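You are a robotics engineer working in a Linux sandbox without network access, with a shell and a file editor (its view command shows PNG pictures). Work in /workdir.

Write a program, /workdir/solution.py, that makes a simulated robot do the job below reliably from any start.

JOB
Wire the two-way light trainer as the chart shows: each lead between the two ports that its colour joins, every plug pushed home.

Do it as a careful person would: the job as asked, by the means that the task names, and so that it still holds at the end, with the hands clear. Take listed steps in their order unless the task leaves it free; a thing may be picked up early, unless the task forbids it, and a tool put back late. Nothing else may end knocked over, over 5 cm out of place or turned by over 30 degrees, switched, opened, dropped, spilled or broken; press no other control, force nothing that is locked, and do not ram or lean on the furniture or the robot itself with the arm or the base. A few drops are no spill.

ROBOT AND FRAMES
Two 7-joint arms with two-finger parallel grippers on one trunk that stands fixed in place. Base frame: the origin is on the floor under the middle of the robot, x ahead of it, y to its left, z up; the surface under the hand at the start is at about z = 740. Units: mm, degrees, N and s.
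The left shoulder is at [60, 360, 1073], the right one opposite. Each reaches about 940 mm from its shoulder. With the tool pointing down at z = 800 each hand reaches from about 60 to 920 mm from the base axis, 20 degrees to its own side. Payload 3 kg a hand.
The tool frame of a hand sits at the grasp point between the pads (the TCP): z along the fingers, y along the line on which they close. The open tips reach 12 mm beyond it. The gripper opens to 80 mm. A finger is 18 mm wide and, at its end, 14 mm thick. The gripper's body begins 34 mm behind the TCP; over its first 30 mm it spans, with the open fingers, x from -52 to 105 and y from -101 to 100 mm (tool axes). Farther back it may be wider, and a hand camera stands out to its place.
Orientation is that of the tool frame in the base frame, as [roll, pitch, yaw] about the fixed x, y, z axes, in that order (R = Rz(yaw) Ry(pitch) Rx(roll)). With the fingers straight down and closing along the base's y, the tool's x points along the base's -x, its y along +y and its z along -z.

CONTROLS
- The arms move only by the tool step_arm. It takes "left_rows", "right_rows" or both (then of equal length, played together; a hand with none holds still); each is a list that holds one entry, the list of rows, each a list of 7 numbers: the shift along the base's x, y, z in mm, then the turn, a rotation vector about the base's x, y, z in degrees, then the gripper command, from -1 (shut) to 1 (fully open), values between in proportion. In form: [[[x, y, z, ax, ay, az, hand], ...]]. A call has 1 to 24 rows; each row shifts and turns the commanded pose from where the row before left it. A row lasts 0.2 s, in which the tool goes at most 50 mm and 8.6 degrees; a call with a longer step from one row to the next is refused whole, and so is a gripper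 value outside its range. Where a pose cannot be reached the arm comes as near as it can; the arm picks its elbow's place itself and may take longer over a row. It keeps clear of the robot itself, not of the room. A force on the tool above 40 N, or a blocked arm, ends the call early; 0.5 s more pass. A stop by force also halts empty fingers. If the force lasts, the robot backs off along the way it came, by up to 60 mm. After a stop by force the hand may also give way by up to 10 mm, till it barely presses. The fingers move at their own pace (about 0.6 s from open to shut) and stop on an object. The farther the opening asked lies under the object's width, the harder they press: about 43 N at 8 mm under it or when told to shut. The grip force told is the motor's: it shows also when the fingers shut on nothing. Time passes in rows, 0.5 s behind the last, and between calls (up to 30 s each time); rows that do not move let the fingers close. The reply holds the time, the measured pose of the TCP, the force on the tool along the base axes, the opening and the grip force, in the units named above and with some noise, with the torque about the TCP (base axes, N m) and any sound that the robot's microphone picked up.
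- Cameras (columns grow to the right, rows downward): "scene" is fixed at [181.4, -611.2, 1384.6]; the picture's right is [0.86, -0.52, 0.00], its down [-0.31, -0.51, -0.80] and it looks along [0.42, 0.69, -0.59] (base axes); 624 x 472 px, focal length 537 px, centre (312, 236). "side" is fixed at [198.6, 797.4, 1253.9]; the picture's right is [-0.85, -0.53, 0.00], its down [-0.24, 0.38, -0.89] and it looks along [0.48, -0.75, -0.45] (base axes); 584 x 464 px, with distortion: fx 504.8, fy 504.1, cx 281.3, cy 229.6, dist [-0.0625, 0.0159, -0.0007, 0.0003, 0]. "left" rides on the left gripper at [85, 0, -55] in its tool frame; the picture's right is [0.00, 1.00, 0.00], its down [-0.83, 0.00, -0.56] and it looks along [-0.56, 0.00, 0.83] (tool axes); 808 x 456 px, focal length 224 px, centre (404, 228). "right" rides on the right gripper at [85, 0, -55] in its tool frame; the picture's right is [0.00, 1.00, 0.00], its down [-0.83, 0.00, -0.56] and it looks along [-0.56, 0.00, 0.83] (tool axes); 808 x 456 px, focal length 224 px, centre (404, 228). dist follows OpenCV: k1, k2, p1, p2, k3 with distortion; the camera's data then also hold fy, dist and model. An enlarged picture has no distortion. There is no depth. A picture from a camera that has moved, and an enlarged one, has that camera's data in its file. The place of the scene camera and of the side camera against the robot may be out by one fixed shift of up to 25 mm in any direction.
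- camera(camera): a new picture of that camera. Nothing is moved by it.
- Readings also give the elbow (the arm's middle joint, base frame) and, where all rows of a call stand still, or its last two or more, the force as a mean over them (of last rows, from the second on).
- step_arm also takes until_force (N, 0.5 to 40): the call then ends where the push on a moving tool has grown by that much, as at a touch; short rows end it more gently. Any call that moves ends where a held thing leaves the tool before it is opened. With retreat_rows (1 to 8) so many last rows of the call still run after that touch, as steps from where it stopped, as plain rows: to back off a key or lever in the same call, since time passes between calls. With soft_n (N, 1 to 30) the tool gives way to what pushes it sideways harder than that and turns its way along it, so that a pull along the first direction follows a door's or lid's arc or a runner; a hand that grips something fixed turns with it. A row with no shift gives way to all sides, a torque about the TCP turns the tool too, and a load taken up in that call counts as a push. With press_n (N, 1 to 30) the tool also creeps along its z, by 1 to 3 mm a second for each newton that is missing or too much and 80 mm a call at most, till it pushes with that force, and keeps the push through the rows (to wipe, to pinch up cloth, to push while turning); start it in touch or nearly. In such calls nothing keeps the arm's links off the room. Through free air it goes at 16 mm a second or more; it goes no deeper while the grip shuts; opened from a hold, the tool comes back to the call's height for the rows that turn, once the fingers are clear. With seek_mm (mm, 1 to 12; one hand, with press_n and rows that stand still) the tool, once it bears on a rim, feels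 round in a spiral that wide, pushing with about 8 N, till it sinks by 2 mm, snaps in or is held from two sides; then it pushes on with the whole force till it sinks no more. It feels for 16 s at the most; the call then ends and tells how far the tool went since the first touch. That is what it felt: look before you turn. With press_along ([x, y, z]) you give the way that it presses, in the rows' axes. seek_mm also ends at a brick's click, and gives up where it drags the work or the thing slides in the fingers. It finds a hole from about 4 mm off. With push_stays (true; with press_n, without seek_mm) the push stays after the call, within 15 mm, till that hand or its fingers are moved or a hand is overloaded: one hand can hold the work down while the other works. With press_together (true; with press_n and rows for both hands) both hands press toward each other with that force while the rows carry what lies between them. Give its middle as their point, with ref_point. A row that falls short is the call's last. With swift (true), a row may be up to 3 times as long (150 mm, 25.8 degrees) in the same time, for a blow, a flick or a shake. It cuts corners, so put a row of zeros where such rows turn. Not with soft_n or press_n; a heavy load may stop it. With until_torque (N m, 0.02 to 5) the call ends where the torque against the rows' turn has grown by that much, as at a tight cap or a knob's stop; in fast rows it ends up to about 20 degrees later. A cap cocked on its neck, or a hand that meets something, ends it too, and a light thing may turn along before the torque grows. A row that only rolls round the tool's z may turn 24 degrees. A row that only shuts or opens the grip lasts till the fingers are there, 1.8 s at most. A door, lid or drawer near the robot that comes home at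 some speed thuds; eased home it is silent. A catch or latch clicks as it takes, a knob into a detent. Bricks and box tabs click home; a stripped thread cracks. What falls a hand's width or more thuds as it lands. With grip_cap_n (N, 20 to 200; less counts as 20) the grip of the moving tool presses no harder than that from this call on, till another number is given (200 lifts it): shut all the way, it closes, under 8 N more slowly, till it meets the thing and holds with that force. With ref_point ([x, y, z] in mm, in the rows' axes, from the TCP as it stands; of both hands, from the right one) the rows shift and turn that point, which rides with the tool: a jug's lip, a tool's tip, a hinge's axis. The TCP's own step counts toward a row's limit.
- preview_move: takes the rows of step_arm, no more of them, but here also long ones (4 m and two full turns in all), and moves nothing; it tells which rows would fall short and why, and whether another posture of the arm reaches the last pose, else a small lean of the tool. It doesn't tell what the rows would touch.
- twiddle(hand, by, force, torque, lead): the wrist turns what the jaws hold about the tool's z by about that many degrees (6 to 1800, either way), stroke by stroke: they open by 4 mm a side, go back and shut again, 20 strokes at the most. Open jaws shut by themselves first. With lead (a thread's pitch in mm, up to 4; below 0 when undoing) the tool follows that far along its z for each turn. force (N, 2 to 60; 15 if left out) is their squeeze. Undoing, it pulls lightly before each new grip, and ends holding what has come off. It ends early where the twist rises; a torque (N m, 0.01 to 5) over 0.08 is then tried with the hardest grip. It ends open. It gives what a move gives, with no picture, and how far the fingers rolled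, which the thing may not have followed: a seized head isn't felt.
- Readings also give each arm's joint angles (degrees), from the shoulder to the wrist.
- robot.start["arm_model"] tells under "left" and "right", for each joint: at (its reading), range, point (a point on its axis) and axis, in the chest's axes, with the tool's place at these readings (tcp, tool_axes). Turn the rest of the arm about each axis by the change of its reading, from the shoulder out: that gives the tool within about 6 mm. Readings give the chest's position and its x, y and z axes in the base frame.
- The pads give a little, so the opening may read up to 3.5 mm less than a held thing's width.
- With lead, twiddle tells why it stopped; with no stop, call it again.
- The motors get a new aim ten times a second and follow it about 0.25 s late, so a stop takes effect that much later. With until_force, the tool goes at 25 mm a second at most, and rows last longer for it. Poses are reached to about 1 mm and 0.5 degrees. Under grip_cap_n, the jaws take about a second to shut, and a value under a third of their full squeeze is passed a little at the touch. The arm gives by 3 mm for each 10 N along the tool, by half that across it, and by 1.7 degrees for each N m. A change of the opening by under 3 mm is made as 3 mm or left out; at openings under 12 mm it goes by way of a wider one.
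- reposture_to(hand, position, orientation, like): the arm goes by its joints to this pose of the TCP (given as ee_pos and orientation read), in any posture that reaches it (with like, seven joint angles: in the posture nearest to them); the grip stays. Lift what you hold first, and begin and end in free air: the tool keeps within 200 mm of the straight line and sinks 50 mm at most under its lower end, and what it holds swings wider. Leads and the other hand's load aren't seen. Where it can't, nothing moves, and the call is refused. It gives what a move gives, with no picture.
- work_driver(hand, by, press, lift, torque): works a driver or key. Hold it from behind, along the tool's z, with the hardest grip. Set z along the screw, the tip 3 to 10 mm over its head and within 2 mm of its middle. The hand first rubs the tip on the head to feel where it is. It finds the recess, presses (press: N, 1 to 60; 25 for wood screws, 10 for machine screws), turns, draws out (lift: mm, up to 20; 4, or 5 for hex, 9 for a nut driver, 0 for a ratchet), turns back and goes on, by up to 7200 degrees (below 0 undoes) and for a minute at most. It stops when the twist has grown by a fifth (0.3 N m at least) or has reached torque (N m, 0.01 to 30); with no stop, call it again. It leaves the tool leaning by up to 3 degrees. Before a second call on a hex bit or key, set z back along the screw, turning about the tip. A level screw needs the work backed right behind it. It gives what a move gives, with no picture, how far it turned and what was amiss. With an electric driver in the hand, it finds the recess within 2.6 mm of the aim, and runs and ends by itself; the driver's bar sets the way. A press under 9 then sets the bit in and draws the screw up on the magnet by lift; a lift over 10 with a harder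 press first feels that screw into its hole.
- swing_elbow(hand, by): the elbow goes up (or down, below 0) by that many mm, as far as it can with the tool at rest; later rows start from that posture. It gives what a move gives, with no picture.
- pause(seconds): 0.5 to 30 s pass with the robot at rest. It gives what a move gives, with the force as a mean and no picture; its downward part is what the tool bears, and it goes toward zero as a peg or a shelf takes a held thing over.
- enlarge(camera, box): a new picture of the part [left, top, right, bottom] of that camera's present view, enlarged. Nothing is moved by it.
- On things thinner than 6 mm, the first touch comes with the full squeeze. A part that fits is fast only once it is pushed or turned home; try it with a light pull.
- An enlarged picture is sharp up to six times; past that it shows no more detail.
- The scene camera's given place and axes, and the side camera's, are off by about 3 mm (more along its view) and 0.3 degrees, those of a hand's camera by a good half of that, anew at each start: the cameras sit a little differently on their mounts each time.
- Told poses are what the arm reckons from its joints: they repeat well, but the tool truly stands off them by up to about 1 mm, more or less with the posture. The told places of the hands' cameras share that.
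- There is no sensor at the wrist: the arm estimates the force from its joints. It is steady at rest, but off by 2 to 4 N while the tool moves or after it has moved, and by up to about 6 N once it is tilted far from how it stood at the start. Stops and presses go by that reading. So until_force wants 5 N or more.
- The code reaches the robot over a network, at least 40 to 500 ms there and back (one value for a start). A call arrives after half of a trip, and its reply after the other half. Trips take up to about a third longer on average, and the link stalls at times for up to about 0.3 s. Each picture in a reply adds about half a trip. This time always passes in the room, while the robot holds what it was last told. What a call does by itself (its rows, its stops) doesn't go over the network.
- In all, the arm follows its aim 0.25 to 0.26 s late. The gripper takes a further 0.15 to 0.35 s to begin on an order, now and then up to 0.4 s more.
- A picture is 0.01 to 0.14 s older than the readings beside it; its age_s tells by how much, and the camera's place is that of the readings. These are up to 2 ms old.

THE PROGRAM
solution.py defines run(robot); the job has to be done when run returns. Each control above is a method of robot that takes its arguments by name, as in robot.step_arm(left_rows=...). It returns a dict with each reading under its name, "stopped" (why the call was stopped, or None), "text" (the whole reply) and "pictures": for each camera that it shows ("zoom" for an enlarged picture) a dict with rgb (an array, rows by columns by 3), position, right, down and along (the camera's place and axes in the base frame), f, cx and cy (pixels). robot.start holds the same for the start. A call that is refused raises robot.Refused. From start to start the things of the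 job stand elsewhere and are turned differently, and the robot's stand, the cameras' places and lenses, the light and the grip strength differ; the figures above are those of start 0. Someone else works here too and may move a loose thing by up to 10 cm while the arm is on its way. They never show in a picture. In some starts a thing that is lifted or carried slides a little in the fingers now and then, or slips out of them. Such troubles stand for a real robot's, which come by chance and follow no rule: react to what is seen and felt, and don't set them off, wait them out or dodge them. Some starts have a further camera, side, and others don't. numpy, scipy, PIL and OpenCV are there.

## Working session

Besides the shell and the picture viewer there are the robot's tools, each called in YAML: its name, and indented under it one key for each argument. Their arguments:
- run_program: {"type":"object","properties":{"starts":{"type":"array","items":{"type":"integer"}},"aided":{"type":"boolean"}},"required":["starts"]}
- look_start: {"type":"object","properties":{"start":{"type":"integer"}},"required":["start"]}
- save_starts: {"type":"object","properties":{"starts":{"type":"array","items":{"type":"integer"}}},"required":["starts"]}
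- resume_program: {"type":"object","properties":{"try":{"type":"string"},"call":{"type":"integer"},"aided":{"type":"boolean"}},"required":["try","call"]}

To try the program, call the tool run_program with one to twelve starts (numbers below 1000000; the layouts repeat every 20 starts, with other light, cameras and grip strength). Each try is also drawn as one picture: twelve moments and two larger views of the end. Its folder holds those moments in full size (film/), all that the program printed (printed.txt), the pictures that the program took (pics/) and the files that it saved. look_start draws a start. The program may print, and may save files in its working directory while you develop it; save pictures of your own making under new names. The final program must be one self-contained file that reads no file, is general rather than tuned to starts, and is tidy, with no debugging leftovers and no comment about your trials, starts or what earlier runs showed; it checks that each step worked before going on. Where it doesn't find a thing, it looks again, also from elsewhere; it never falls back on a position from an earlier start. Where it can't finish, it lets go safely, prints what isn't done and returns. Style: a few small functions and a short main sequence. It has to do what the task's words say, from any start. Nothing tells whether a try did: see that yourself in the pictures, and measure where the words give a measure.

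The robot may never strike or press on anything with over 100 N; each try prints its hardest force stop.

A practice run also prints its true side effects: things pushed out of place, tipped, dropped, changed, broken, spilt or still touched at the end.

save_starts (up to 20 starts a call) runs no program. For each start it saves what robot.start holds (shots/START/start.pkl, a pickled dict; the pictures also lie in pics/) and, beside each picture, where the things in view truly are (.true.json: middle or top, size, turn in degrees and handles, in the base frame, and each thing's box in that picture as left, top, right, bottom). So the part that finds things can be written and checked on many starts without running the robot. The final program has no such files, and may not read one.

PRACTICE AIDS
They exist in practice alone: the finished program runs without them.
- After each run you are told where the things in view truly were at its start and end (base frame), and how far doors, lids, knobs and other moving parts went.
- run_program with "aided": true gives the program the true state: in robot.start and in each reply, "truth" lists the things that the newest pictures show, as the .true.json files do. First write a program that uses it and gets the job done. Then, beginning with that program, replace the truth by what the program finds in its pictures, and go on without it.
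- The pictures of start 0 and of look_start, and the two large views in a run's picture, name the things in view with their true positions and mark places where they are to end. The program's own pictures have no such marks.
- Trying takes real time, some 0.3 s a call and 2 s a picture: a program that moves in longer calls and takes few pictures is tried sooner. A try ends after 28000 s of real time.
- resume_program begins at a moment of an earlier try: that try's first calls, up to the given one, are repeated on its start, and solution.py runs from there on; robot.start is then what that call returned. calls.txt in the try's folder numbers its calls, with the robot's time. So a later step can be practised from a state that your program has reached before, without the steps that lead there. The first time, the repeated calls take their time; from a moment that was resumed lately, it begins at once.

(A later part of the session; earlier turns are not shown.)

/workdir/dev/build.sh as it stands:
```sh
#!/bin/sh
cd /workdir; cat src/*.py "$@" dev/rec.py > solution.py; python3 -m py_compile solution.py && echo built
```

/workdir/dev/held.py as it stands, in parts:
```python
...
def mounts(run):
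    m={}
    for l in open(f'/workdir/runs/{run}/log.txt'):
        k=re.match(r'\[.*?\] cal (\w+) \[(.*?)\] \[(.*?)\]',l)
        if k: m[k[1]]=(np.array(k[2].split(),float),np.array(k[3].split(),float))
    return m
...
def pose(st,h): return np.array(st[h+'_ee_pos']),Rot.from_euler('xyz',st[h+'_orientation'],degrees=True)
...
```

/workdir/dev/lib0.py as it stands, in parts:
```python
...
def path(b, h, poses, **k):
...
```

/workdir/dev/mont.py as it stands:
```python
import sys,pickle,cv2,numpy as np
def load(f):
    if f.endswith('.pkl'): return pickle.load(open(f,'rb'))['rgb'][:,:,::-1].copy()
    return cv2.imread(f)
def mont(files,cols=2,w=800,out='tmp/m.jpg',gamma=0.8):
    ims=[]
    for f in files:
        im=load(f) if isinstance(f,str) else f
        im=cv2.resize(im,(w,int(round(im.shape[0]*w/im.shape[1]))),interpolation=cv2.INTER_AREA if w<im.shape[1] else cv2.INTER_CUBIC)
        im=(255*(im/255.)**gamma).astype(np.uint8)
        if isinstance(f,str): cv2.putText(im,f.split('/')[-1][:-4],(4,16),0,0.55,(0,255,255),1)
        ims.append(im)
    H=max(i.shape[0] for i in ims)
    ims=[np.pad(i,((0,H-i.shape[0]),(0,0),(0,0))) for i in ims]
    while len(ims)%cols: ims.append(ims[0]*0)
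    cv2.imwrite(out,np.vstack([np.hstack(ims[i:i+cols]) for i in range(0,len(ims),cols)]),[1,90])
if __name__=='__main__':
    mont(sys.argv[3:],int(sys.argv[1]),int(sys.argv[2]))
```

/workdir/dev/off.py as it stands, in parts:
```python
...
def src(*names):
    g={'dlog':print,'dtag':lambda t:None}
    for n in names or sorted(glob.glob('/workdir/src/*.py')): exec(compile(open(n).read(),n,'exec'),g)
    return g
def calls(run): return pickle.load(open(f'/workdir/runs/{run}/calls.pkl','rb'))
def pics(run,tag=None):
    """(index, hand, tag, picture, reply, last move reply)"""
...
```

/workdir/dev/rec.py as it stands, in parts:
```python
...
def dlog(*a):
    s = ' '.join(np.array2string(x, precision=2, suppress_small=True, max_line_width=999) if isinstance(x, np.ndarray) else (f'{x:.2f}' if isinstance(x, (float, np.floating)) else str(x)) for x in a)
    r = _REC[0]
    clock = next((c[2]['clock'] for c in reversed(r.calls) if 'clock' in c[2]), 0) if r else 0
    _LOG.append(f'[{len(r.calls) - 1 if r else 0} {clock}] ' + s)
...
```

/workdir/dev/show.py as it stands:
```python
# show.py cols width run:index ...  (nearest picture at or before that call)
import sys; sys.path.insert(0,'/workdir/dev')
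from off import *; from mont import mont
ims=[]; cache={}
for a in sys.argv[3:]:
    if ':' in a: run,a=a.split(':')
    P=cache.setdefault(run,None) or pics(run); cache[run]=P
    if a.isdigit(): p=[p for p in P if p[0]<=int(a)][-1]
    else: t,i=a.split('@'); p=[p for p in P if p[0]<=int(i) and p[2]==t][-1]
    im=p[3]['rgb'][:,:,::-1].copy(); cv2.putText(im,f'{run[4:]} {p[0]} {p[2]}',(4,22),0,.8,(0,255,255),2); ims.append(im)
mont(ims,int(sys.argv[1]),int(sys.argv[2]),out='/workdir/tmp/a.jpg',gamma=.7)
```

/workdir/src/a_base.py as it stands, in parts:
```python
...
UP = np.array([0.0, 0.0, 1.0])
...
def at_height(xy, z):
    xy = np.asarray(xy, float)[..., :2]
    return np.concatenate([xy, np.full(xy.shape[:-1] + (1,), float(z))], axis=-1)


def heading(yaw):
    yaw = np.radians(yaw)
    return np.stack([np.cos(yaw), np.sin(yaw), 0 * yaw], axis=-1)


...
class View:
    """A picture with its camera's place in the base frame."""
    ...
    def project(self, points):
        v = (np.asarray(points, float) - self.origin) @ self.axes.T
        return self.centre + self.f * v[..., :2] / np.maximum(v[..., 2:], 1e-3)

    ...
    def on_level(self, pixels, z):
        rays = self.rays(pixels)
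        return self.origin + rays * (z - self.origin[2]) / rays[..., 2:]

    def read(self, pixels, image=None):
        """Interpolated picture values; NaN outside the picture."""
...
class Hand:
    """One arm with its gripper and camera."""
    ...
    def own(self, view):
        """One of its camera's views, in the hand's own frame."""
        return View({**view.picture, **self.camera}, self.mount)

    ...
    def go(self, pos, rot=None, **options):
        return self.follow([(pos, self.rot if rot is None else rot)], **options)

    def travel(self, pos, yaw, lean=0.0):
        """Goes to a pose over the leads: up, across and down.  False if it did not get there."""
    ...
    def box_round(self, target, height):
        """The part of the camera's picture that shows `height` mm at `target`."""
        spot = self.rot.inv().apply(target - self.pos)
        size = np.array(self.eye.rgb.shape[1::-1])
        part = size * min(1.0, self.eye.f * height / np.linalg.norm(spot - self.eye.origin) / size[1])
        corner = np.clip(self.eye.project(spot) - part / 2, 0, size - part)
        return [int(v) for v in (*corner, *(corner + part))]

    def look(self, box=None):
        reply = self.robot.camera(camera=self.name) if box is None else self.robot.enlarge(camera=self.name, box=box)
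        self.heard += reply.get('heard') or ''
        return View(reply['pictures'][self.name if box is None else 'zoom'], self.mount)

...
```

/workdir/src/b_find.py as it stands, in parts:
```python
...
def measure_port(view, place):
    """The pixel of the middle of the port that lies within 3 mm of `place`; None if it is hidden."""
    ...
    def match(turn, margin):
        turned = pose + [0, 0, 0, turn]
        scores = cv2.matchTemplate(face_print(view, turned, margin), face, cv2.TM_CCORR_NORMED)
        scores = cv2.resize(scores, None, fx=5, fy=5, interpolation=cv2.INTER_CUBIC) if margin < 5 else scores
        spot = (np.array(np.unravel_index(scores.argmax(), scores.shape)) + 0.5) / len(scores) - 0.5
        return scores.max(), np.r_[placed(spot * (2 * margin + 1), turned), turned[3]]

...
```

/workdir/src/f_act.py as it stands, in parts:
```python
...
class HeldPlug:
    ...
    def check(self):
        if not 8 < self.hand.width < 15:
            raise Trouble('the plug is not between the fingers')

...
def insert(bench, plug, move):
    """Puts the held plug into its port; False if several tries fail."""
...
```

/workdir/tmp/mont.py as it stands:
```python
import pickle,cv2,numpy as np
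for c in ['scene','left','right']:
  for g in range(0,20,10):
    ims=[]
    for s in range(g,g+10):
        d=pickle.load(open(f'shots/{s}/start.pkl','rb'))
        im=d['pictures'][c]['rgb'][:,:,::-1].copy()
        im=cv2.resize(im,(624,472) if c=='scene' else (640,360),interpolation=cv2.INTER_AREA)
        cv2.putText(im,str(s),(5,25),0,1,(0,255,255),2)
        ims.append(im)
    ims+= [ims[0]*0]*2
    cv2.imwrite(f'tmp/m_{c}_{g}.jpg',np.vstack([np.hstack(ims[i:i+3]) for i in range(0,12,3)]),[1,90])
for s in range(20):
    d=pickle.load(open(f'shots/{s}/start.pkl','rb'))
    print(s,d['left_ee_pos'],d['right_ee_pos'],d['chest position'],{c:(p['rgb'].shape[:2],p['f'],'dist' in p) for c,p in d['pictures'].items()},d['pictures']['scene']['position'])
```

```bash
cd /workdir && python3 - <<'EOF'
import sys; sys.path.insert(0,'/workdir/dev')
from held import *
for run,i,h in (('022_start3',535,'left'),('022_start3',548,'right'),('022_start3',564,'right'),('022_start3',572,'right'),('022_start17',564,'right'),('022_start0',587,'right')):
    C=calls(run); r=C[i][2]; p=C[i-2][2] if h+'_ee_pos' in C[i-2][2] else C[i-3][2]
    rows=np.array(C[i][1][h+'_rows'][0]); goal=np.array(p[h+'_ee_pos'])+rows[:,:3].sum(0)
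    print(run,i,np.array(r[h+'_ee_pos'])-goal,r[h+'_contact_force'],r[h+'_moment'],r[h+'_grip_width']); print('   ',r['stopped'])
EOF
python3 dev/show.py 3 540 022_start5:miss@320 miss@365 miss@410 022_start5:miss@66 022_start17:second@470 after@480
```

```text
022_start3 535 [16.81 11.59 24.52] [4.1, 0.3, 2.5] [0.33, 0.24, -0.38] 26.8
    stopped in row 6 (left hand): the force on the tool passed its limit at 44 N (the readings are from after the stop); the commanded pose is now the measured one
022_start3 548 [ 17.33 -20.09  28.82] [3.7, -3.0, 3.3] [-0.19, 0.03, 0.16] 27.2
    stopped in row 6 (right hand): the force on the tool passed its limit at 45 N (the readings are from after the stop); the commanded pose is now the measured one
022_start3 564 [ 17.74 -20.52  28.52] [4.3, -2.2, 2.5] [-0.22, 0.12, 0.17] 26.5
    stopped in row 6 (right hand): the force on the tool passed its limit at 46 N (the readings are from after the stop); the commanded pose is now the measured one
022_start3 572 [ 15.49 -20.49  28.22] [3.3, -2.7, 2.5] [-0.35, 0.08, 0.19] 26.5
    stopped in row 6 (right hand): the force on the tool passed its limit at 49 N (the readings are from after the stop); the commanded pose is now the measured one
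022_start17 564 [12.49 -5.57 23.33] [-0.4, 1.1, -0.8] [-0.16, -0.19, 0.08] 27.3
    stopped in row 6 (right hand): the force on the tool passed its limit at 46 N (the readings are from after the stop); the commanded pose is now the measured one
022_start0 587 [ 16.56 -20.44  28.07] [2.7, -4.3, 4.0] [-0.02, 0.34, 0.16] 27.2
    stopped in row 6 (right hand): the force on the tool passed its limit at 50 N (the readings are from after the stop); the commanded pose is now the measured oneTraceback (most recent call last):
  File "/workdir/dev/show.py", line 9, in <module>
    else: t,i=a.split('@'); p=[p for p in P if p[0]<=int(i) and p[2]==t][-1]
                              ~~~~~~~~~~~~~~~~~~~~~~~~~~~~~~~~~~~~~~~~~~^^^^
IndexError: list index out of range
```

View /workdir/tmp/a.jpg

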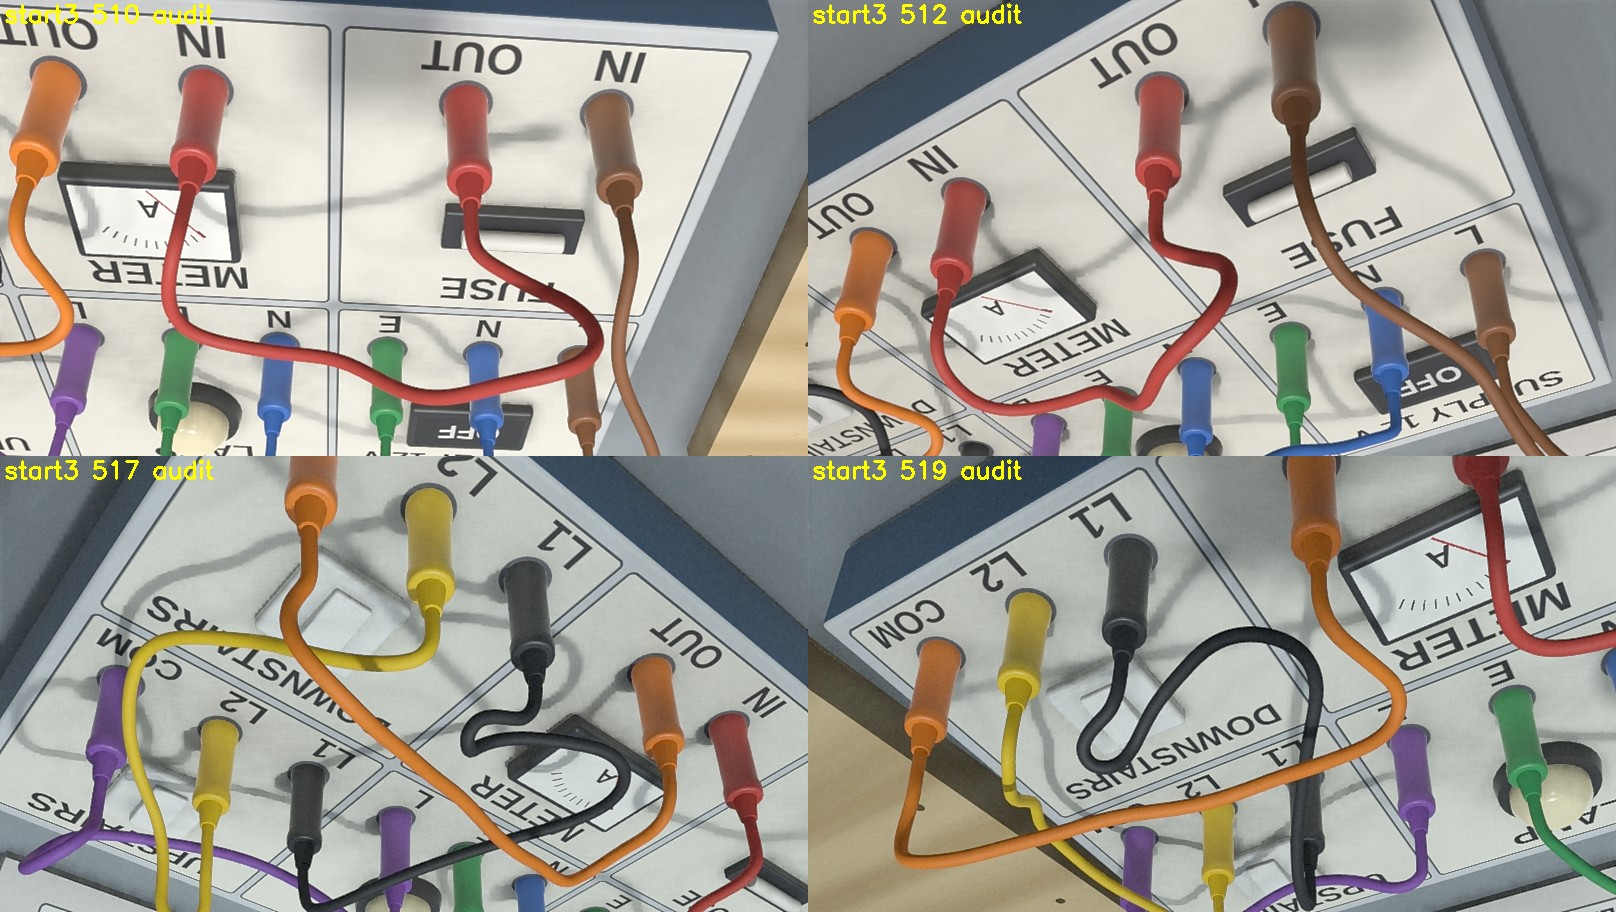

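```bash
cd /workdir && cat > dev/show.py <<'EOF'
# show.py cols width run:tag@index|index ...  (nearest picture to that call)
import sys; sys.path.insert(0,'/workdir/dev')
from off import *; from mont import mont
if os.path.exists('/workdir/tmp/a.jpg'): os.remove('/workdir/tmp/a.jpg')
ims=[]; cache={}
for a in sys.argv[3:]:
    if ':' in a: run,a=a.split(':')
    P=cache.setdefault(run,None) or pics(run); cache[run]=P
    t,i=a.split('@') if '@' in a else (None,a)
    p=min([p for p in P if t in(None,p[2])] or P,key=lambda p:abs(p[0]-int(i)))
    im=p[3]['rgb'][:,:,::-1].copy(); cv2.putText(im,f'{run[4:]} {p[0]} {p[2]}',(4,22),0,.8,(0,255,255),2); ims.append(im)
mont(ims,int(sys.argv[1]),int(sys.argv[2]),out='/workdir/tmp/a.jpg',gamma=.7)
EOF
python3 dev/show.py 3 540 022_start5:miss@320 miss@365 miss@410 second@62 miss@67 miss@563 022_start17:after@447 wide@462 after@474
python3 - <<'EOF'
import sys; sys.path.insert(0,'/workdir/dev')
from held import *
C=calls('022_start17')
for i in range(440,463):
    r=C[i][2]; T=r.get('truth') or []
    print(i,C[i][3],r.get('heard'),r.get('right_ee_pos'),r.get('right_contact_force'),[x['centre'] for x in T if x['name'] in('green plug','black plug')][::2])
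EOF
```

```text
440 enter None [494.0, -277.0, 830.5] [-0.7, 0.2, -0.1] [[600.0, -52.0, 791.0], [602.0, -204.0, 791.0]]
441 enter None [493.8, -277.7, 821.4] [-1.4, 0.5, 5.1] [[600.0, -52.0, 791.0], [602.0, -204.0, 791.0]]
442 push snap [493.3, -277.8, 809.9] [-1.0, 1.0, 2.9] [[600.0, -52.0, 791.0], [602.0, -204.0, 791.0]]
443 seat None None None [[600.0, -52.0, 791.0], [602.0, -204.0, 791.0]]
444 release None [492.3, -277.9, 810.0] [0.3, 2.4, -0.3] [[600.0, -52.0, 791.0], [602.0, -204.0, 791.0]]
445 release None [492.3, -278.0, 841.0] [-0.1, 0.2, -2.4] [[600.0, -52.0, 791.0], [602.0, -204.0, 791.0]]
446 release None [475.4, -260.1, 841.6] [4.3, -1.0, -2.5] [[600.0, -52.0, 791.0], [602.0, -204.0, 791.0]]
447 release None [474.8, -259.6, 939.7] [-0.5, 1.8, -2.8] [[600.0, -52.0, 791.0], [602.0, -204.0, 791.0]]
448 after None None None [[600.0, -52.0, 791.0], [602.0, -204.0, 791.0]]
449 pre None [587.6, -386.0, 985.0] [-0.5, 0.5, -0.2] [[600.0, -52.0, 791.0], [602.0, -204.0, 791.0]]
450 pre None [597.3, -397.8, 985.7] [0.8, 1.0, -0.7] [[600.0, -52.0, 791.0], [602.0, -204.0, 791.0]]
451 pre None [596.7, -396.2, 820.2] [-0.7, 0.4, -0.8] [[600.0, -52.0, 791.0], [602.0, -204.0, 791.0]]
452 pre None None None [[600.0, -52.0, 791.0], [602.0, -204.0, 791.0]]
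453 grasp None [559.4, -380.9, 791.8] [0.2, 2.2, 0.6] [[600.0, -52.0, 791.0], [602.0, -204.0, 791.0]]
454 grasp None [559.5, -381.1, 791.7] [-0.1, 0.6, 0.6] [[600.0, -52.0, 791.0], [602.0, -204.0, 791.0]]
455 pull None [559.0, -380.7, 822.6] [-0.8, 1.1, -3.3] [[600.0, -52.0, 791.0], [602.0, -204.0, 791.0]]
456 carry pop [432.2, -268.0, 905.7] [0.7, -0.8, 0.5] [[610.0, -62.0, 791.0], [630.0, -212.0, 791.0]]
457 carry None [492.1, -149.9, 905.4] [1.2, -1.4, -3.1] [[610.0, -62.0, 791.0], [630.0, -212.0, 791.0]]
458 carry None [492.0, -157.0, 861.2] [0.5, 2.7, 0.6] [[610.0, -62.0, 791.0], [630.0, -212.0, 791.0]]
459 high None None None [[610.0, -62.0, 791.0], [630.0, -212.0, 791.0]]
460 high None [492.3, -150.6, 846.6] [0.5, 1.0, 0.0] [[610.0, -62.0, 791.0], [630.0, -212.0, 791.0]]
461 first None None None [[610.0, -62.0, 791.0], [630.0, -212.0, 791.0]]
462 wide None None None [[610.0, -62.0, 791.0], [630.0, -212.0, 791.0]]
```

View /workdir/tmp/a.jpg

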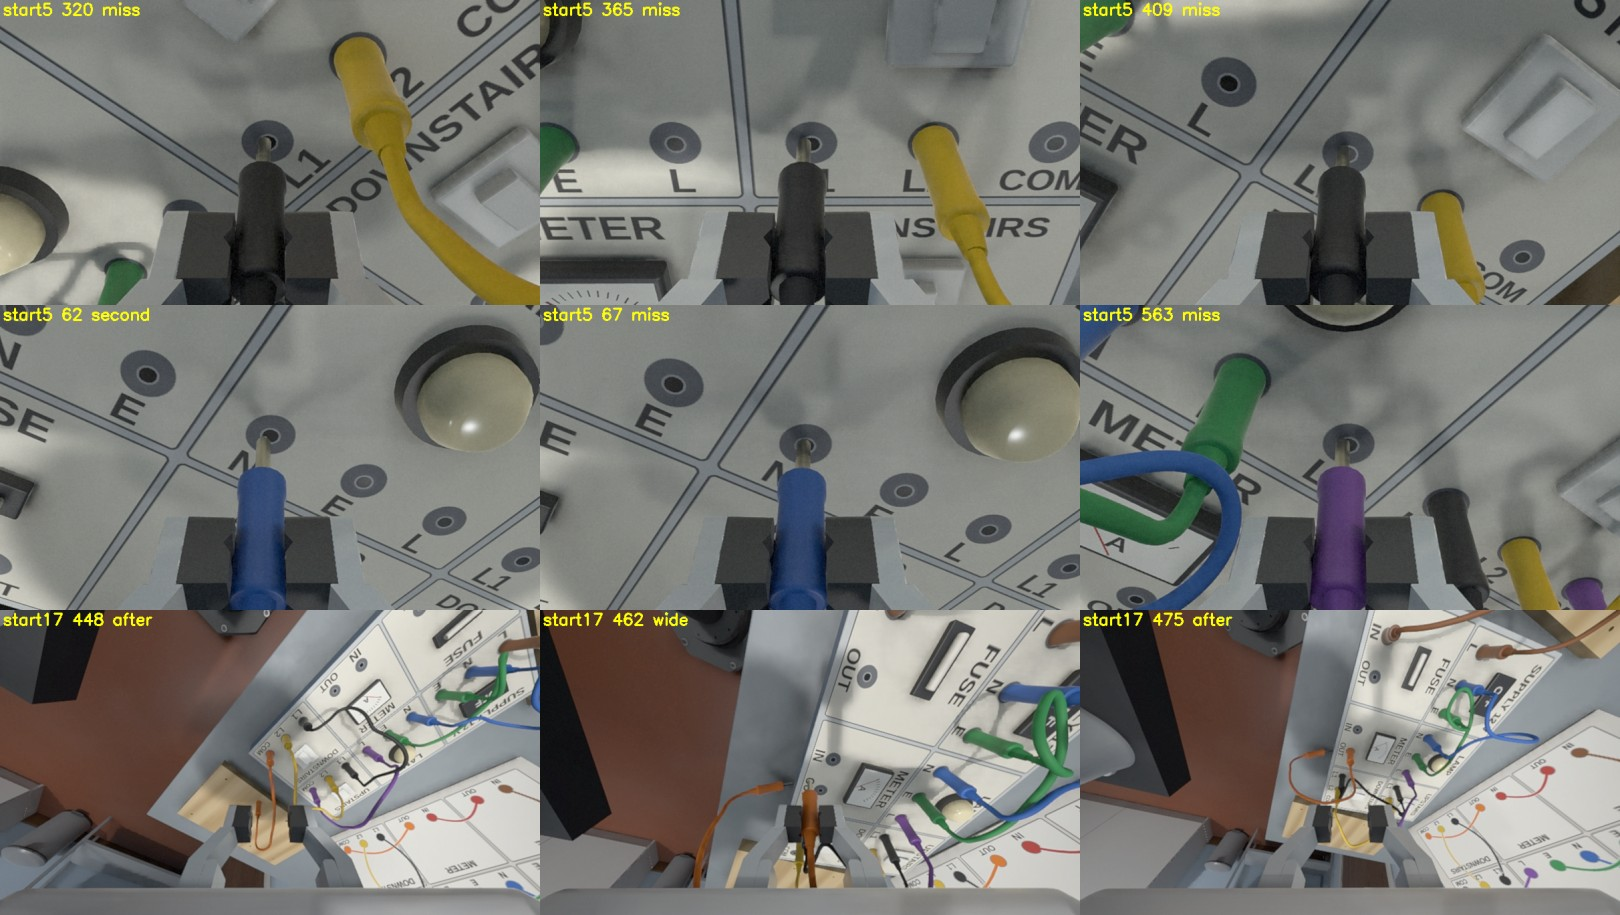

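```bash
cd /workdir
cat > dev/miss.py <<'EOF'
# overlay estimates on miss pictures: miss.py run idx...
import sys; sys.path.insert(0,'/workdir/dev')
from held import *; from mont import mont
g=src(); g['dlog']=lambda *a:None; globals().update({k:v for k,v in g.items() if k[0]!='_' and k not in('pose',)})
class R: pass
def hand_of(run,name):
    C=calls(run); r=R(); r.start=dict(C[0][2]); r.start['pictures']={k:{**v,'rgb':np.zeros((456,808,3))} for k,v in r.start['pictures'].items()}
    h=Hand(r,name); h.mount=mounts(run)[name][0]; return h
if __name__=='__main__':
  ims=[]
  for a in sys.argv[1:]:
    if ':' in a: run,a=a.split(':'); P=pics(run); L=open(f'/workdir/runs/{run}/log.txt').read().splitlines()
    k=min(range(len(P)),key=lambda k:abs(P[k][0]-int(a))+999*(P[k][2]!='miss')); miss=P[k]; first=[p for p in P[:k] if p[2]=='first'][-1]; second=P[k-1]
    h=hand_of(run,miss[1]); z=np.mean([m[1][2] for m in mounts(run).values()])
    tip=[np.array(re.findall(r'\[(.*?)\]',l)[-1].split(),float) for l in L if re.match(r'\[%d .*fit'%second[0],l)][0]
    pos,rot=pose(miss[5],miss[1]); guess=at_height(pos+rot.apply(tip),z)
    v=View(first[3],h.mount); port=v.on_level(measure_port(v,guess),z)
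    for p in (first,second,miss):
        v=View(p[3],h.mount); o=h.own(v); im=p[3]['rgb'][:,:,::-1].copy(); c=(o.project(tip)).astype(int); x0,y0=c[0]-60,c[1]-50
        if p is first: y0=int(v.project(port)[1])-30
        im=cv2.resize(im[y0:y0+120,x0:x0+120],None,fx=4,fy=4,interpolation=cv2.INTER_CUBIC); f=lambda q:tuple(int(x) for x in (q-[x0,y0])*4)
        cv2.drawMarker(im,f(o.project(tip)),(0,0,255),cv2.MARKER_CROSS,14,1)
        for t in range(0,360,20): cv2.circle(im,f(v.project(port+7.5*heading(t))),1,(0,255,0),-1)
        cv2.drawMarker(im,f(v.project(port)),(0,255,0),cv2.MARKER_TILTED_CROSS,10,1)
        pos,rot=pose(p[5],p[1]); print(p[0],p[2],'cam in hand',rot.inv().apply(p[3]['position']-pos),rot.inv().apply(p[3]['right']),'port in hand',rot.inv().apply(port-pos),'tip',tip)
        ims.append(im)
    print('start cam',h.camera['position'],h.camera['right'],h.mount)
  mont(ims,6,270,out='/workdir/tmp/a.jpg',gamma=.7)
EOF
python3 dev/miss.py 022_start5:67 365 563 022_start9:470
```

```text
60 first cam in hand [ 85.82  -0.62 -55.48] [-0.  1. -0.] port in hand [-4.53  0.52 65.46] tip [-1.25  1.15 46.3 ]
62 second cam in hand [ 86.04  -0.94 -55.05] [-0.  1. -0.] port in hand [-3.78  1.45 52.16] tip [-1.25  1.15 46.3 ]
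67 miss cam in hand [ 86.21  -0.72 -55.06] [-0.  1.  0.] port in hand [-1.29  0.11 45.32] tip [-1.25  1.15 46.3 ]
start cam [ 84.7   1.3 -55.1] [-0.  1.  0.] [ 3.16 -0.64  2.14 -0.07 -0.12  0.03]
360 first cam in hand [ 85.39  -1.38 -55.67] [-0.  1. -0.] port in hand [-6.9  -1.05 66.27] tip [-5.22  1.37 48.61]
362 second cam in hand [ 85.23  -1.34 -55.07] [-0.  1. -0.] port in hand [-7.84  2.04 54.6 ] tip [-5.22  1.37 48.61]
365 miss cam in hand [ 85.25  -0.99 -55.12] [-0.  1.  0.] port in hand [-5.31  0.8  47.34] tip [-5.22  1.37 48.61]
start cam [ 84.7   1.3 -55.1] [-0.  1.  0.] [ 3.16 -0.64  2.14 -0.07 -0.12  0.03]
556 first cam in hand [ 85.76  -0.78 -54.93] [-0.  1.  0.] port in hand [-3.31  1.66 66.16] tip [-1.76  1.26 46.67]
558 second cam in hand [ 86.31  -0.76 -54.65] [-0.  1. -0.] port in hand [-3.32  1.   52.26] tip [-1.76  1.26 46.67]
563 miss cam in hand [ 86.03  -0.8  -55.03] [-0.  1. -0.] port in hand [-2.8   0.69 47.15] tip [-1.76  1.26 46.67]
start cam [ 84.7   1.3 -55.1] [-0.  1.  0.] [ 3.16 -0.64  2.14 -0.07 -0.12  0.03]
461 first cam in hand [ 85.94   0.72 -55.04] [0. 1. 0.] port in hand [-6.14  1.21 65.65] tip [-3.48  0.92 46.21]
463 second cam in hand [ 85.8    1.2  -54.76] [0. 1. 0.] port in hand [-5.04  1.52 51.14] tip [-3.48  0.92 46.21]
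468 miss cam in hand [ 85.69   0.65 -55.41] [0. 1. 0.] port in hand [-3.94  0.65 45.35] tip [-3.48  0.92 46.21]
start cam [ 83.8    0.25 -55.05] [ 0.  1. -0.] [-0.18 -0.82  0.11 -0.14 -0.08  0.28]
```

View /workdir/tmp/a.jpg

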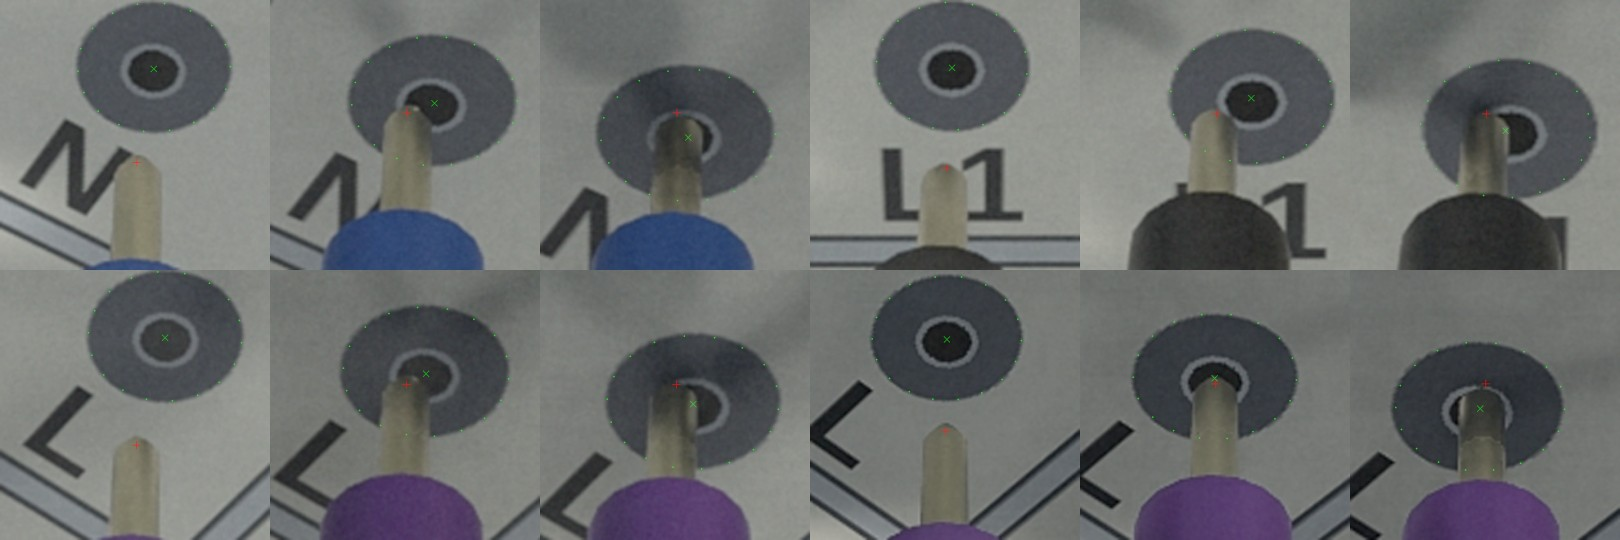

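```bash
cd /workdir && python3 - <<'EOF'
import sys; sys.path.insert(0,'/workdir/dev')
from held import *
for run in ('022_start5','022_start9','022_start0','022_start4'):
    C=calls(run); last=C[0][2]; D={'left':[],'right':[]}
    for i,(n,k,r,t) in enumerate(C):
        if n in('camera','enlarge'):
            h=k['camera']; p=next(iter(r['pictures'].values())); pos,rot=pose(last,h)
            D[h].append((rot.as_matrix(),np.array(p['position'])-pos,np.array([p['right'],p['down'],p['along']])@rot.as_matrix(),t))
        elif 'left_ee_pos' in r: last=r
    for h,d in D.items():
        A=np.vstack([np.c_[x[0],np.eye(3)] for x in d]); b=np.concatenate([x[1] for x in d])
        s=np.linalg.lstsq(np.vstack([A,[0,0,0,0,0,.3]]),np.r_[b,0],rcond=None)[0]; res=(b-A@s).reshape(-1,3)
        own=np.array([x[0].T@x[1] for x in d])
        print(run,h,len(d),'in hand',s[:3],'base shift',s[3:],'res',res.std(0),'without',own.std(0),'axes std',np.degrees(np.std([x[2] for x in d],axis=0).max()).round(2))
print([k for k in C[510 if len(C)>510 else 60][2].keys()], [ (c[0],list(c[2].keys())) for c in C if c[0]=='enlarge'][0])
print([c[2]['text'] for c in C if c[0]=='enlarge'][5])
EOF
```

```text
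022_start5 left 81 in hand [ 85.04  -0.02 -55.01] base shift [-0.51  0.31 -0.81] res [0.19 0.21 0.27] without [0.42 0.47 0.27] axes std 0.04
022_start5 right 135 in hand [ 85.05   0.   -54.92] base shift [0.36 1.09 0.3 ] res [0.18 0.2  0.23] without [0.76 0.8  0.24] axes std 0.04
022_start9 left 114 in hand [ 85.03   0.01 -54.94] base shift [ 0.11  0.63 -0.83] res [0.21 0.18 0.25] without [0.53 0.38 0.26] axes std 0.07
022_start9 right 107 in hand [ 85.07  -0.01 -54.91] base shift [ 1.16 -0.04  0.26] res [0.24 0.23 0.28] without [0.85 0.75 0.32] axes std 0.08
022_start0 left 103 in hand [ 85.04  -0.01 -54.68] base shift [ 0.36 -0.15 -0.26] res [0.19 0.2  0.25] without [0.24 0.4  0.26] axes std 0.05
022_start0 right 77 in hand [ 85.04   0.04 -54.87] base shift [-0.14 -0.8   0.22] res [0.19 0.21 0.21] without [0.53 0.57 0.25] axes std 0.05
022_start4 left 72 in hand [ 85.09   0.   -55.1 ] base shift [ 0.01 -0.52 -0.83] res [0.18 0.26 0.32] without [0.45 0.39 0.32] axes std 0.06
022_start4 right 56 in hand [ 85.07   0.04 -54.81] base shift [-1.01 -0.21  0.31] res [0.22 0.24 0.26] without [0.7  0.73 0.29] axes std 0.07
['stopped', 'text', '3.01 times; it has an f, cx and cy of its own', 'truth', 'pictures'] ('enlarge', ['stopped', 'text', '1.54 times; it has an f, cx and cy of its own', 'truth', 'pictures'])
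2.17 times; it has an f, cx and cy of its own
```

```bash
cd /workdir && cat dev/e8.py dev/watch.py && python3 - <<'EOF'
import sys; sys.path.insert(0,'/workdir/dev')
from held import *
C=calls('022_start17'); print(C[0][2]['pictures'].keys())
rows=C[456][1]['right_rows'][0]; print(np.array(rows).round(1)); 
open('/workdir/dev/e11.py','w').write('''

def run(robot):
    rows = %r
    for k in range(0, 24, 3):
        r = robot.step_arm(right_rows=[rows[k:k + 3]])
        dlog(k, r['right_ee_pos'], r['right_contact_force'], r.get('heard'), [x['centre'] for x in r['truth'] if x['name'] == 'black plug'])
        robot.camera(camera='right')
        robot.camera(camera='scene')
''' % [[round(v,3) for v in r] for r in rows])
EOF
dev/build.sh dev/e11.py
```

```text
def two_hands(robot):
    robot.start = dict(robot.start)
    robot.start['pictures'] = {n: robot.camera(camera=n)['pictures'][n] for n in ('left', 'right')}
    return Hand(robot, 'left'), Hand(robot, 'right')


def run(robot):
    h, o = sorted(two_hands(robot), key=lambda h: h.pos[2])
    h.opening = 24
    target = h.pos + [0, 0, 40]
    dtag('side')
    yaw = -o.side * 55
    o.travel(target - 200 * heading(yaw) + 100 * UP, yaw, -30)
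    def see():
        o.look(o.box_round(target, 180)); h.look()
        dlog(h.pos, h.force, h.reply.get('heard'), h.reply['stopped'])
    see()
    f = heading(h.yaw)
    h.go(h.pos + 30 * UP + 12 * f, stride=4, until_force=7); see()
    h.grip(60); see()
    h.go(h.pos + 40 * UP + 55 * f, stride=4, until_force=7); see()
    h.go(at_height(h.pos, TRAVEL_Z), stride=5, until_force=7); see()
# watch.py width RUN... : side zooms (turned upright) of e8 runs
import sys,glob,cv2,numpy as np; sys.path.insert(0,'/workdir/dev')
from mont import mont
ims=[]
for run in sys.argv[2:]:
    fs=sorted(glob.glob(f'/workdir/runs/{run}/pics/*zoom.png'),key=lambda f:int(f.split('/')[-1].split('_')[0]))[-5:]
    ims+=[cv2.imread(f)[::-1,::-1][:,120:-120].copy() for f in fs]
mont(ims,5,int(sys.argv[1]),out='/workdir/tmp/a.jpg',gamma=.7)
dict_keys(['scene', 'right', 'left', 'side'])
[[  0.2   0.   27.2  -0.1  -0.1   0.1  -1. ]
 [  0.2   0.   27.2  -0.1  -0.1   0.1  -1. ]
 [  0.2   0.   27.2  -0.1  -0.1   0.1  -1. ]
 [ -2.7   4.1   0.    0.    0.    0.   -1. ]
 [ -2.7   4.1   0.    0.    0.    0.   -1. ]
 [ -2.7   4.1   0.    0.    0.    0.   -1. ]
 [ -8.5   0.6   0.    0.   -0.   -4.   -1. ]
 [-14.1  -1.2   0.   -0.    0.   -8.   -1. ]
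 [-13.5   0.9   0.    0.   -0.   -8.   -1. ]
 [-12.6   2.7   0.    0.    0.   -8.   -1. ]
 [-11.5   4.4   0.    0.   -0.   -8.   -1. ]
 [-10.2   5.8   0.   -0.    0.   -8.   -1. ]
 [ -8.7   7.    0.    0.   -0.   -8.   -1. ]
 [ -7.1   7.8   0.    0.    0.   -8.   -1. ]
 [ -5.4   8.4   0.   -0.   -0.   -8.   -1. ]
 [ -6.    5.8   0.   -0.    0.   -8.   -1. ]
 [ -6.    5.6   0.    0.   -0.   -8.   -1. ]
 [ -5.2   6.3   0.    0.    0.   -8.   -1. ]
 [ -4.3   7.    0.   -0.   -0.   -8.   -1. ]
 [ -3.4   7.5   0.    0.   -0.   -8.   -1. ]
 [ -2.4   7.8   0.    0.   -0.   -8.   -1. ]
 [ -1.3   8.1   0.    0.    0.   -8.   -1. ]
 [ -0.2   8.2   0.   -0.    0.   -8.   -1. ]
 [  0.9   8.2   0.    0.   -0.   -8.   -1. ]]
built
```

resume_program:
  try: "022_start17"
  call: 455
  aided: true

```text
start 17: the program ran to its end; ended at 900 s after 24 calls; force stops 0; side effects: orange lead a is still touched; orange lead is still touched; picture: runs/023_start17/film.png
truly, at the start (base frame, mm): red lead middle [474.0, 154.0, 850.0]; red plug middle [474.0, 219.0, 773.0], turned -90.0 degrees; red plug middle [474.0, 89.0, 773.0], turned -90.0 degrees; green lead middle [559.0, 154.0, 850.0]; green plug middle [559.0, 219.0, 773.0], turned -90.0 degrees; green plug middle [559.0, 89.0, 773.0], turned -90.0 degrees; black lead middle [644.0, 154.0, 850.0]; black plug middle [644.0, 219.0, 773.0], turned -90.0 degrees; black plug middle [644.0, 89.0, 773.0], turned -90.0 degrees; brown lead middle [729.0, 154.0, 850.0]; brown plug middle [729.0, 219.0, 773.0], turned -90.0 degrees; brown plug middle [729.0, 89.0, 773.0], turned -90.0 degrees; blue lead middle [474.0, -446.0, 850.0]; blue plug middle [474.0, -381.0, 773.0], turned -90.0 degrees; blue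 plug middle [474.0, -511.0, 773.0], turned -90.0 degrees; orange lead middle [559.0, -446.0, 850.0]
truly, at the end (base frame, mm): red lead middle [482.0, 138.0, 839.0]; red plug middle [474.0, 218.0, 773.0], turned -92.0 degrees; red plug middle [473.0, 90.0, 773.0], turned -84.0 degrees; green lead middle [603.0, -71.0, 831.0]; green plug middle [610.0, -62.0, 791.0], turned 162.0 degrees; green plug middle [620.0, -137.0, 791.0], turned -33.0 degrees; black lead middle [566.0, -195.0, 849.0]; black plug middle [630.0, -212.0, 791.0], turned -138.0 degrees; black plug middle [521.0, -227.0, 791.0], turned 26.0 degrees; brown lead middle [561.0, 16.0, 855.0]; brown plug middle [600.0, 10.0, 791.0], turned 43.0 degrees; brown plug middle [494.0, -21.0, 791.0], turned -140.0 degrees; blue lead middle [627.0, -57.0, 843.0]; blue plug middle [615.0, -101.0, 791.0], turned -82.0 degrees; blue plug middle [605.0, -26.0, 791.0], turned 7.0 degrees; orange lead middle [474.0, -295.0, 893.0]
```

```bash
cd /workdir && cat runs/023_start17/log.txt; ls runs/023_start17/pics; python3 - <<'EOF'
import sys,glob,cv2; sys.path.insert(0,'/workdir/dev')
from mont import mont
fs=sorted(glob.glob('/workdir/runs/023_start17/pics/*right.png')); ims=[cv2.imread(f)[60:,150:-150] for f in fs[-8:]]
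mont(ims,4,400,out='/workdir/tmp/a.jpg',gamma=.7)
EOF
```

```text
[1 882.8] 0 [560.3, -380.6, 905.7] [-1.1, 0.8, -2.4] pop [[630.0, -212.0, 791.0], [521.0, -227.0, 791.0]]
[4 885.1] 3 [551.9, -368.6, 906.0] [0.5, -0.7, -1.5] None [[630.0, -212.0, 791.0], [521.0, -227.0, 791.0]]
[7 887.3] 6 [516.1, -368.3, 905.2] [1.1, 1.1, -0.8] None [[630.0, -212.0, 791.0], [521.0, -227.0, 791.0]]
[10 889.5] 9 [481.0, -355.3, 904.8] [1.3, -0.4, -2.0] None [[630.0, -212.0, 791.0], [521.0, -227.0, 791.0]]
[13 891.9] 12 [460.6, -331.9, 905.1] [1.8, 1.0, -0.7] None [[630.0, -212.0, 791.0], [521.0, -227.0, 791.0]]
[16 894.2] 15 [443.3, -314.6, 905.6] [1.3, -1.2, -2.1] None [[630.0, -212.0, 791.0], [521.0, -227.0, 791.0]]
[19 896.5] 18 [433.2, -292.2, 906.0] [0.4, -0.8, -0.5] None [[630.0, -212.0, 791.0], [521.0, -227.0, 791.0]]
[22 898.7] 21 [432.1, -268.2, 904.9] [0.4, -0.4, -2.0] None [[630.0, -212.0, 791.0], [521.0, -227.0, 791.0]]
506_right.json
506_right.png
507_scene.json
507_scene.png
509_right.json
509_right.png
510_scene.json
510_scene.png
512_right.json
512_right.png
513_scene.json
513_scene.png
515_right.json
515_right.png
516_scene.json
516_scene.png
518_right.json
518_right.png
519_scene.json
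519_scene.png
521_right.json
521_right.png
522_scene.json
522_scene.png
524_right.json
524_right.png
525_scene.json
525_scene.png
527_right.json
527_right.png
528_scene.json
528_scene.png
```

View /workdir/tmp/a.jpg

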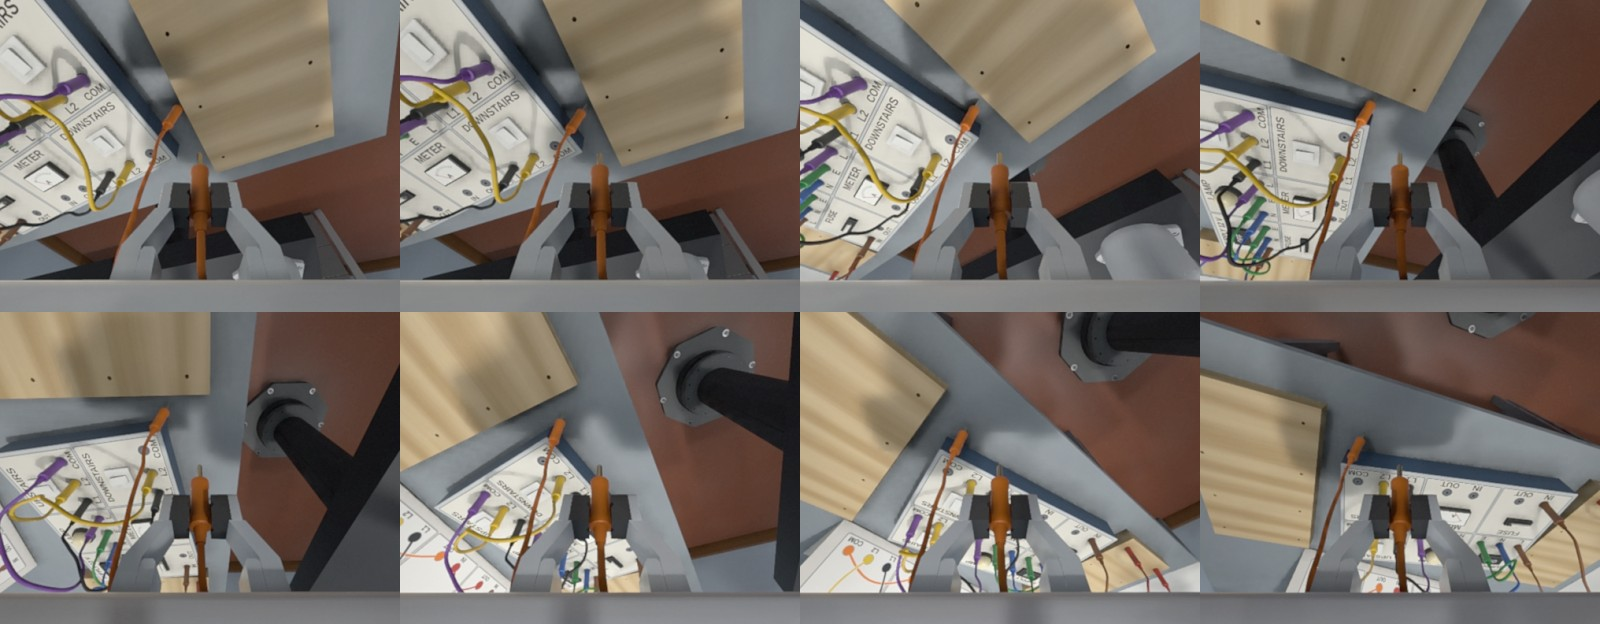

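```bash
cd /workdir && cat > dev/e12.py <<'EOF'


def run(robot):
    robot.start = dict(robot.start)
    robot.start['pictures'] = {n: robot.camera(camera=n)['pictures'][n] for n in ('left', 'right')}
    o, h = Hand(robot, 'left'), Hand(robot, 'right')
    h.opening = 0
    target = h.pos + [-30, 40, 50]
    o.travel(target - 230 * heading(-70) + 110 * UP, -70, -30)
    def see():
        o.look(o.box_round(target, 220)); h.look()
        v = View(robot.camera(camera='scene')['pictures']['scene']); c = v.project(target)
        robot.enlarge(camera='scene', box=[int(c[0] - 110), int(c[1] - 80), int(c[0] + 110), int(c[1] + 80)])
        dlog(h.pos, h.force, h.reply.get('heard'), h.reply['stopped'])
    see()
    h.go(h.pos + 35 * UP, stride=5, until_force=7); see()
    h.go(h.pos + 45 * UP, stride=5, until_force=7); see()
EOF
dev/build.sh dev/e12.py
```

```text
built
```

resume_program:
  try: "022_start17"
  call: 455
  aided: false

```text
start 17: the program ran to its end; ended at 896 s after 17 calls; force stops 0; side effects: orange lead a is still touched; orange lead is still touched; picture: runs/024_start17/film.png
truly, at the start (base frame, mm): red lead middle [474.0, 154.0, 850.0]; red plug middle [474.0, 219.0, 773.0], turned -90.0 degrees; red plug middle [474.0, 89.0, 773.0], turned -90.0 degrees; green lead middle [559.0, 154.0, 850.0]; green plug middle [559.0, 219.0, 773.0], turned -90.0 degrees; green plug middle [559.0, 89.0, 773.0], turned -90.0 degrees; black lead middle [644.0, 154.0, 850.0]; black plug middle [644.0, 219.0, 773.0], turned -90.0 degrees; black plug middle [644.0, 89.0, 773.0], turned -90.0 degrees; brown lead middle [729.0, 154.0, 850.0]; brown plug middle [729.0, 219.0, 773.0], turned -90.0 degrees; brown plug middle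 [729.0, 89.0, 773.0], turned -90.0 degrees; blue lead middle [474.0, -446.0, 850.0]; blue plug middle [474.0, -381.0, 773.0], turned -90.0 degrees; blue plug middle [474.0, -511.0, 773.0], turned -90.0 degrees; orange lead middle [559.0, -446.0, 850.0]
truly, at the end (base frame, mm): red lead middle [482.0, 138.0, 839.0]; red plug middle [474.0, 218.0, 773.0], turned -92.0 degrees; red plug middle [473.0, 90.0, 773.0], turned -84.0 degrees; green lead middle [592.0, -61.0, 831.0]; green plug middle [600.0, -52.0, 791.0], turned 155.0 degrees; green plug middle [601.0, -128.0, 791.0], turned -40.0 degrees; black lead middle [540.0, -179.0, 848.0]; black plug middle [602.0, -204.0, 791.0], turned -146.0 degrees; black plug middle [492.0, -205.0, 791.0], turned 19.0 degrees; brown lead middle [561.0, 30.0, 855.0]; brown plug middle [599.0, 20.0, 791.0], turned 35.0 degrees; brown plug middle [490.0, 3.0, 791.0], turned -147.0 degrees; blue lead middle [617.0, -50.0, 843.0]; blue plug middle [601.0, -92.0, 791.0], turned -89.0 degrees; blue plug middle [600.0, -16.0, 791.0], turned 0.0 degrees; orange lead middle [522.0, -335.0, 891.0]
```

```bash
cd /workdir && cat runs/024_start17/log.txt; python3 - <<'EOF'
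import sys,glob,cv2; sys.path.insert(0,'/workdir/dev')
from mont import mont
fs=sorted(glob.glob('/workdir/runs/024_start17/pics/*zoom.png'))[-6:]; ims=[cv2.resize(cv2.imread(f),(808,456))[::-1,::-1].copy() for f in fs[0::2]]+[cv2.resize(cv2.imread(f),(808,588))[60:516] for f in fs[1::2]]
fs=sorted(glob.glob('/workdir/runs/024_start17/pics/*right.png'))[-3:]; ims+=[cv2.imread(f) for f in fs]
mont(ims,3,540,out='/workdir/tmp/a.jpg',gamma=.7)
EOF
```

```text
[7 886.1] [ 559.2 -380.7  822.9] [-0.8  1.1 -3.3] None None
[12 890.3] [ 559.3 -380.   850.5] [ 0.4  1.3 -4.7] None stopped in row 8 (right hand): the force on the tool changed by as much as was asked; the commanded pose now lies on the row's line, as far along as the tool got
[17 893.8] [ 559.  -380.2  860.9] [-1.   4.1 -5.4] None stopped in row 5 (right hand): the force on the tool changed by as much as was asked; the commanded pose now lies on the row's line, as far along as the tool got
```

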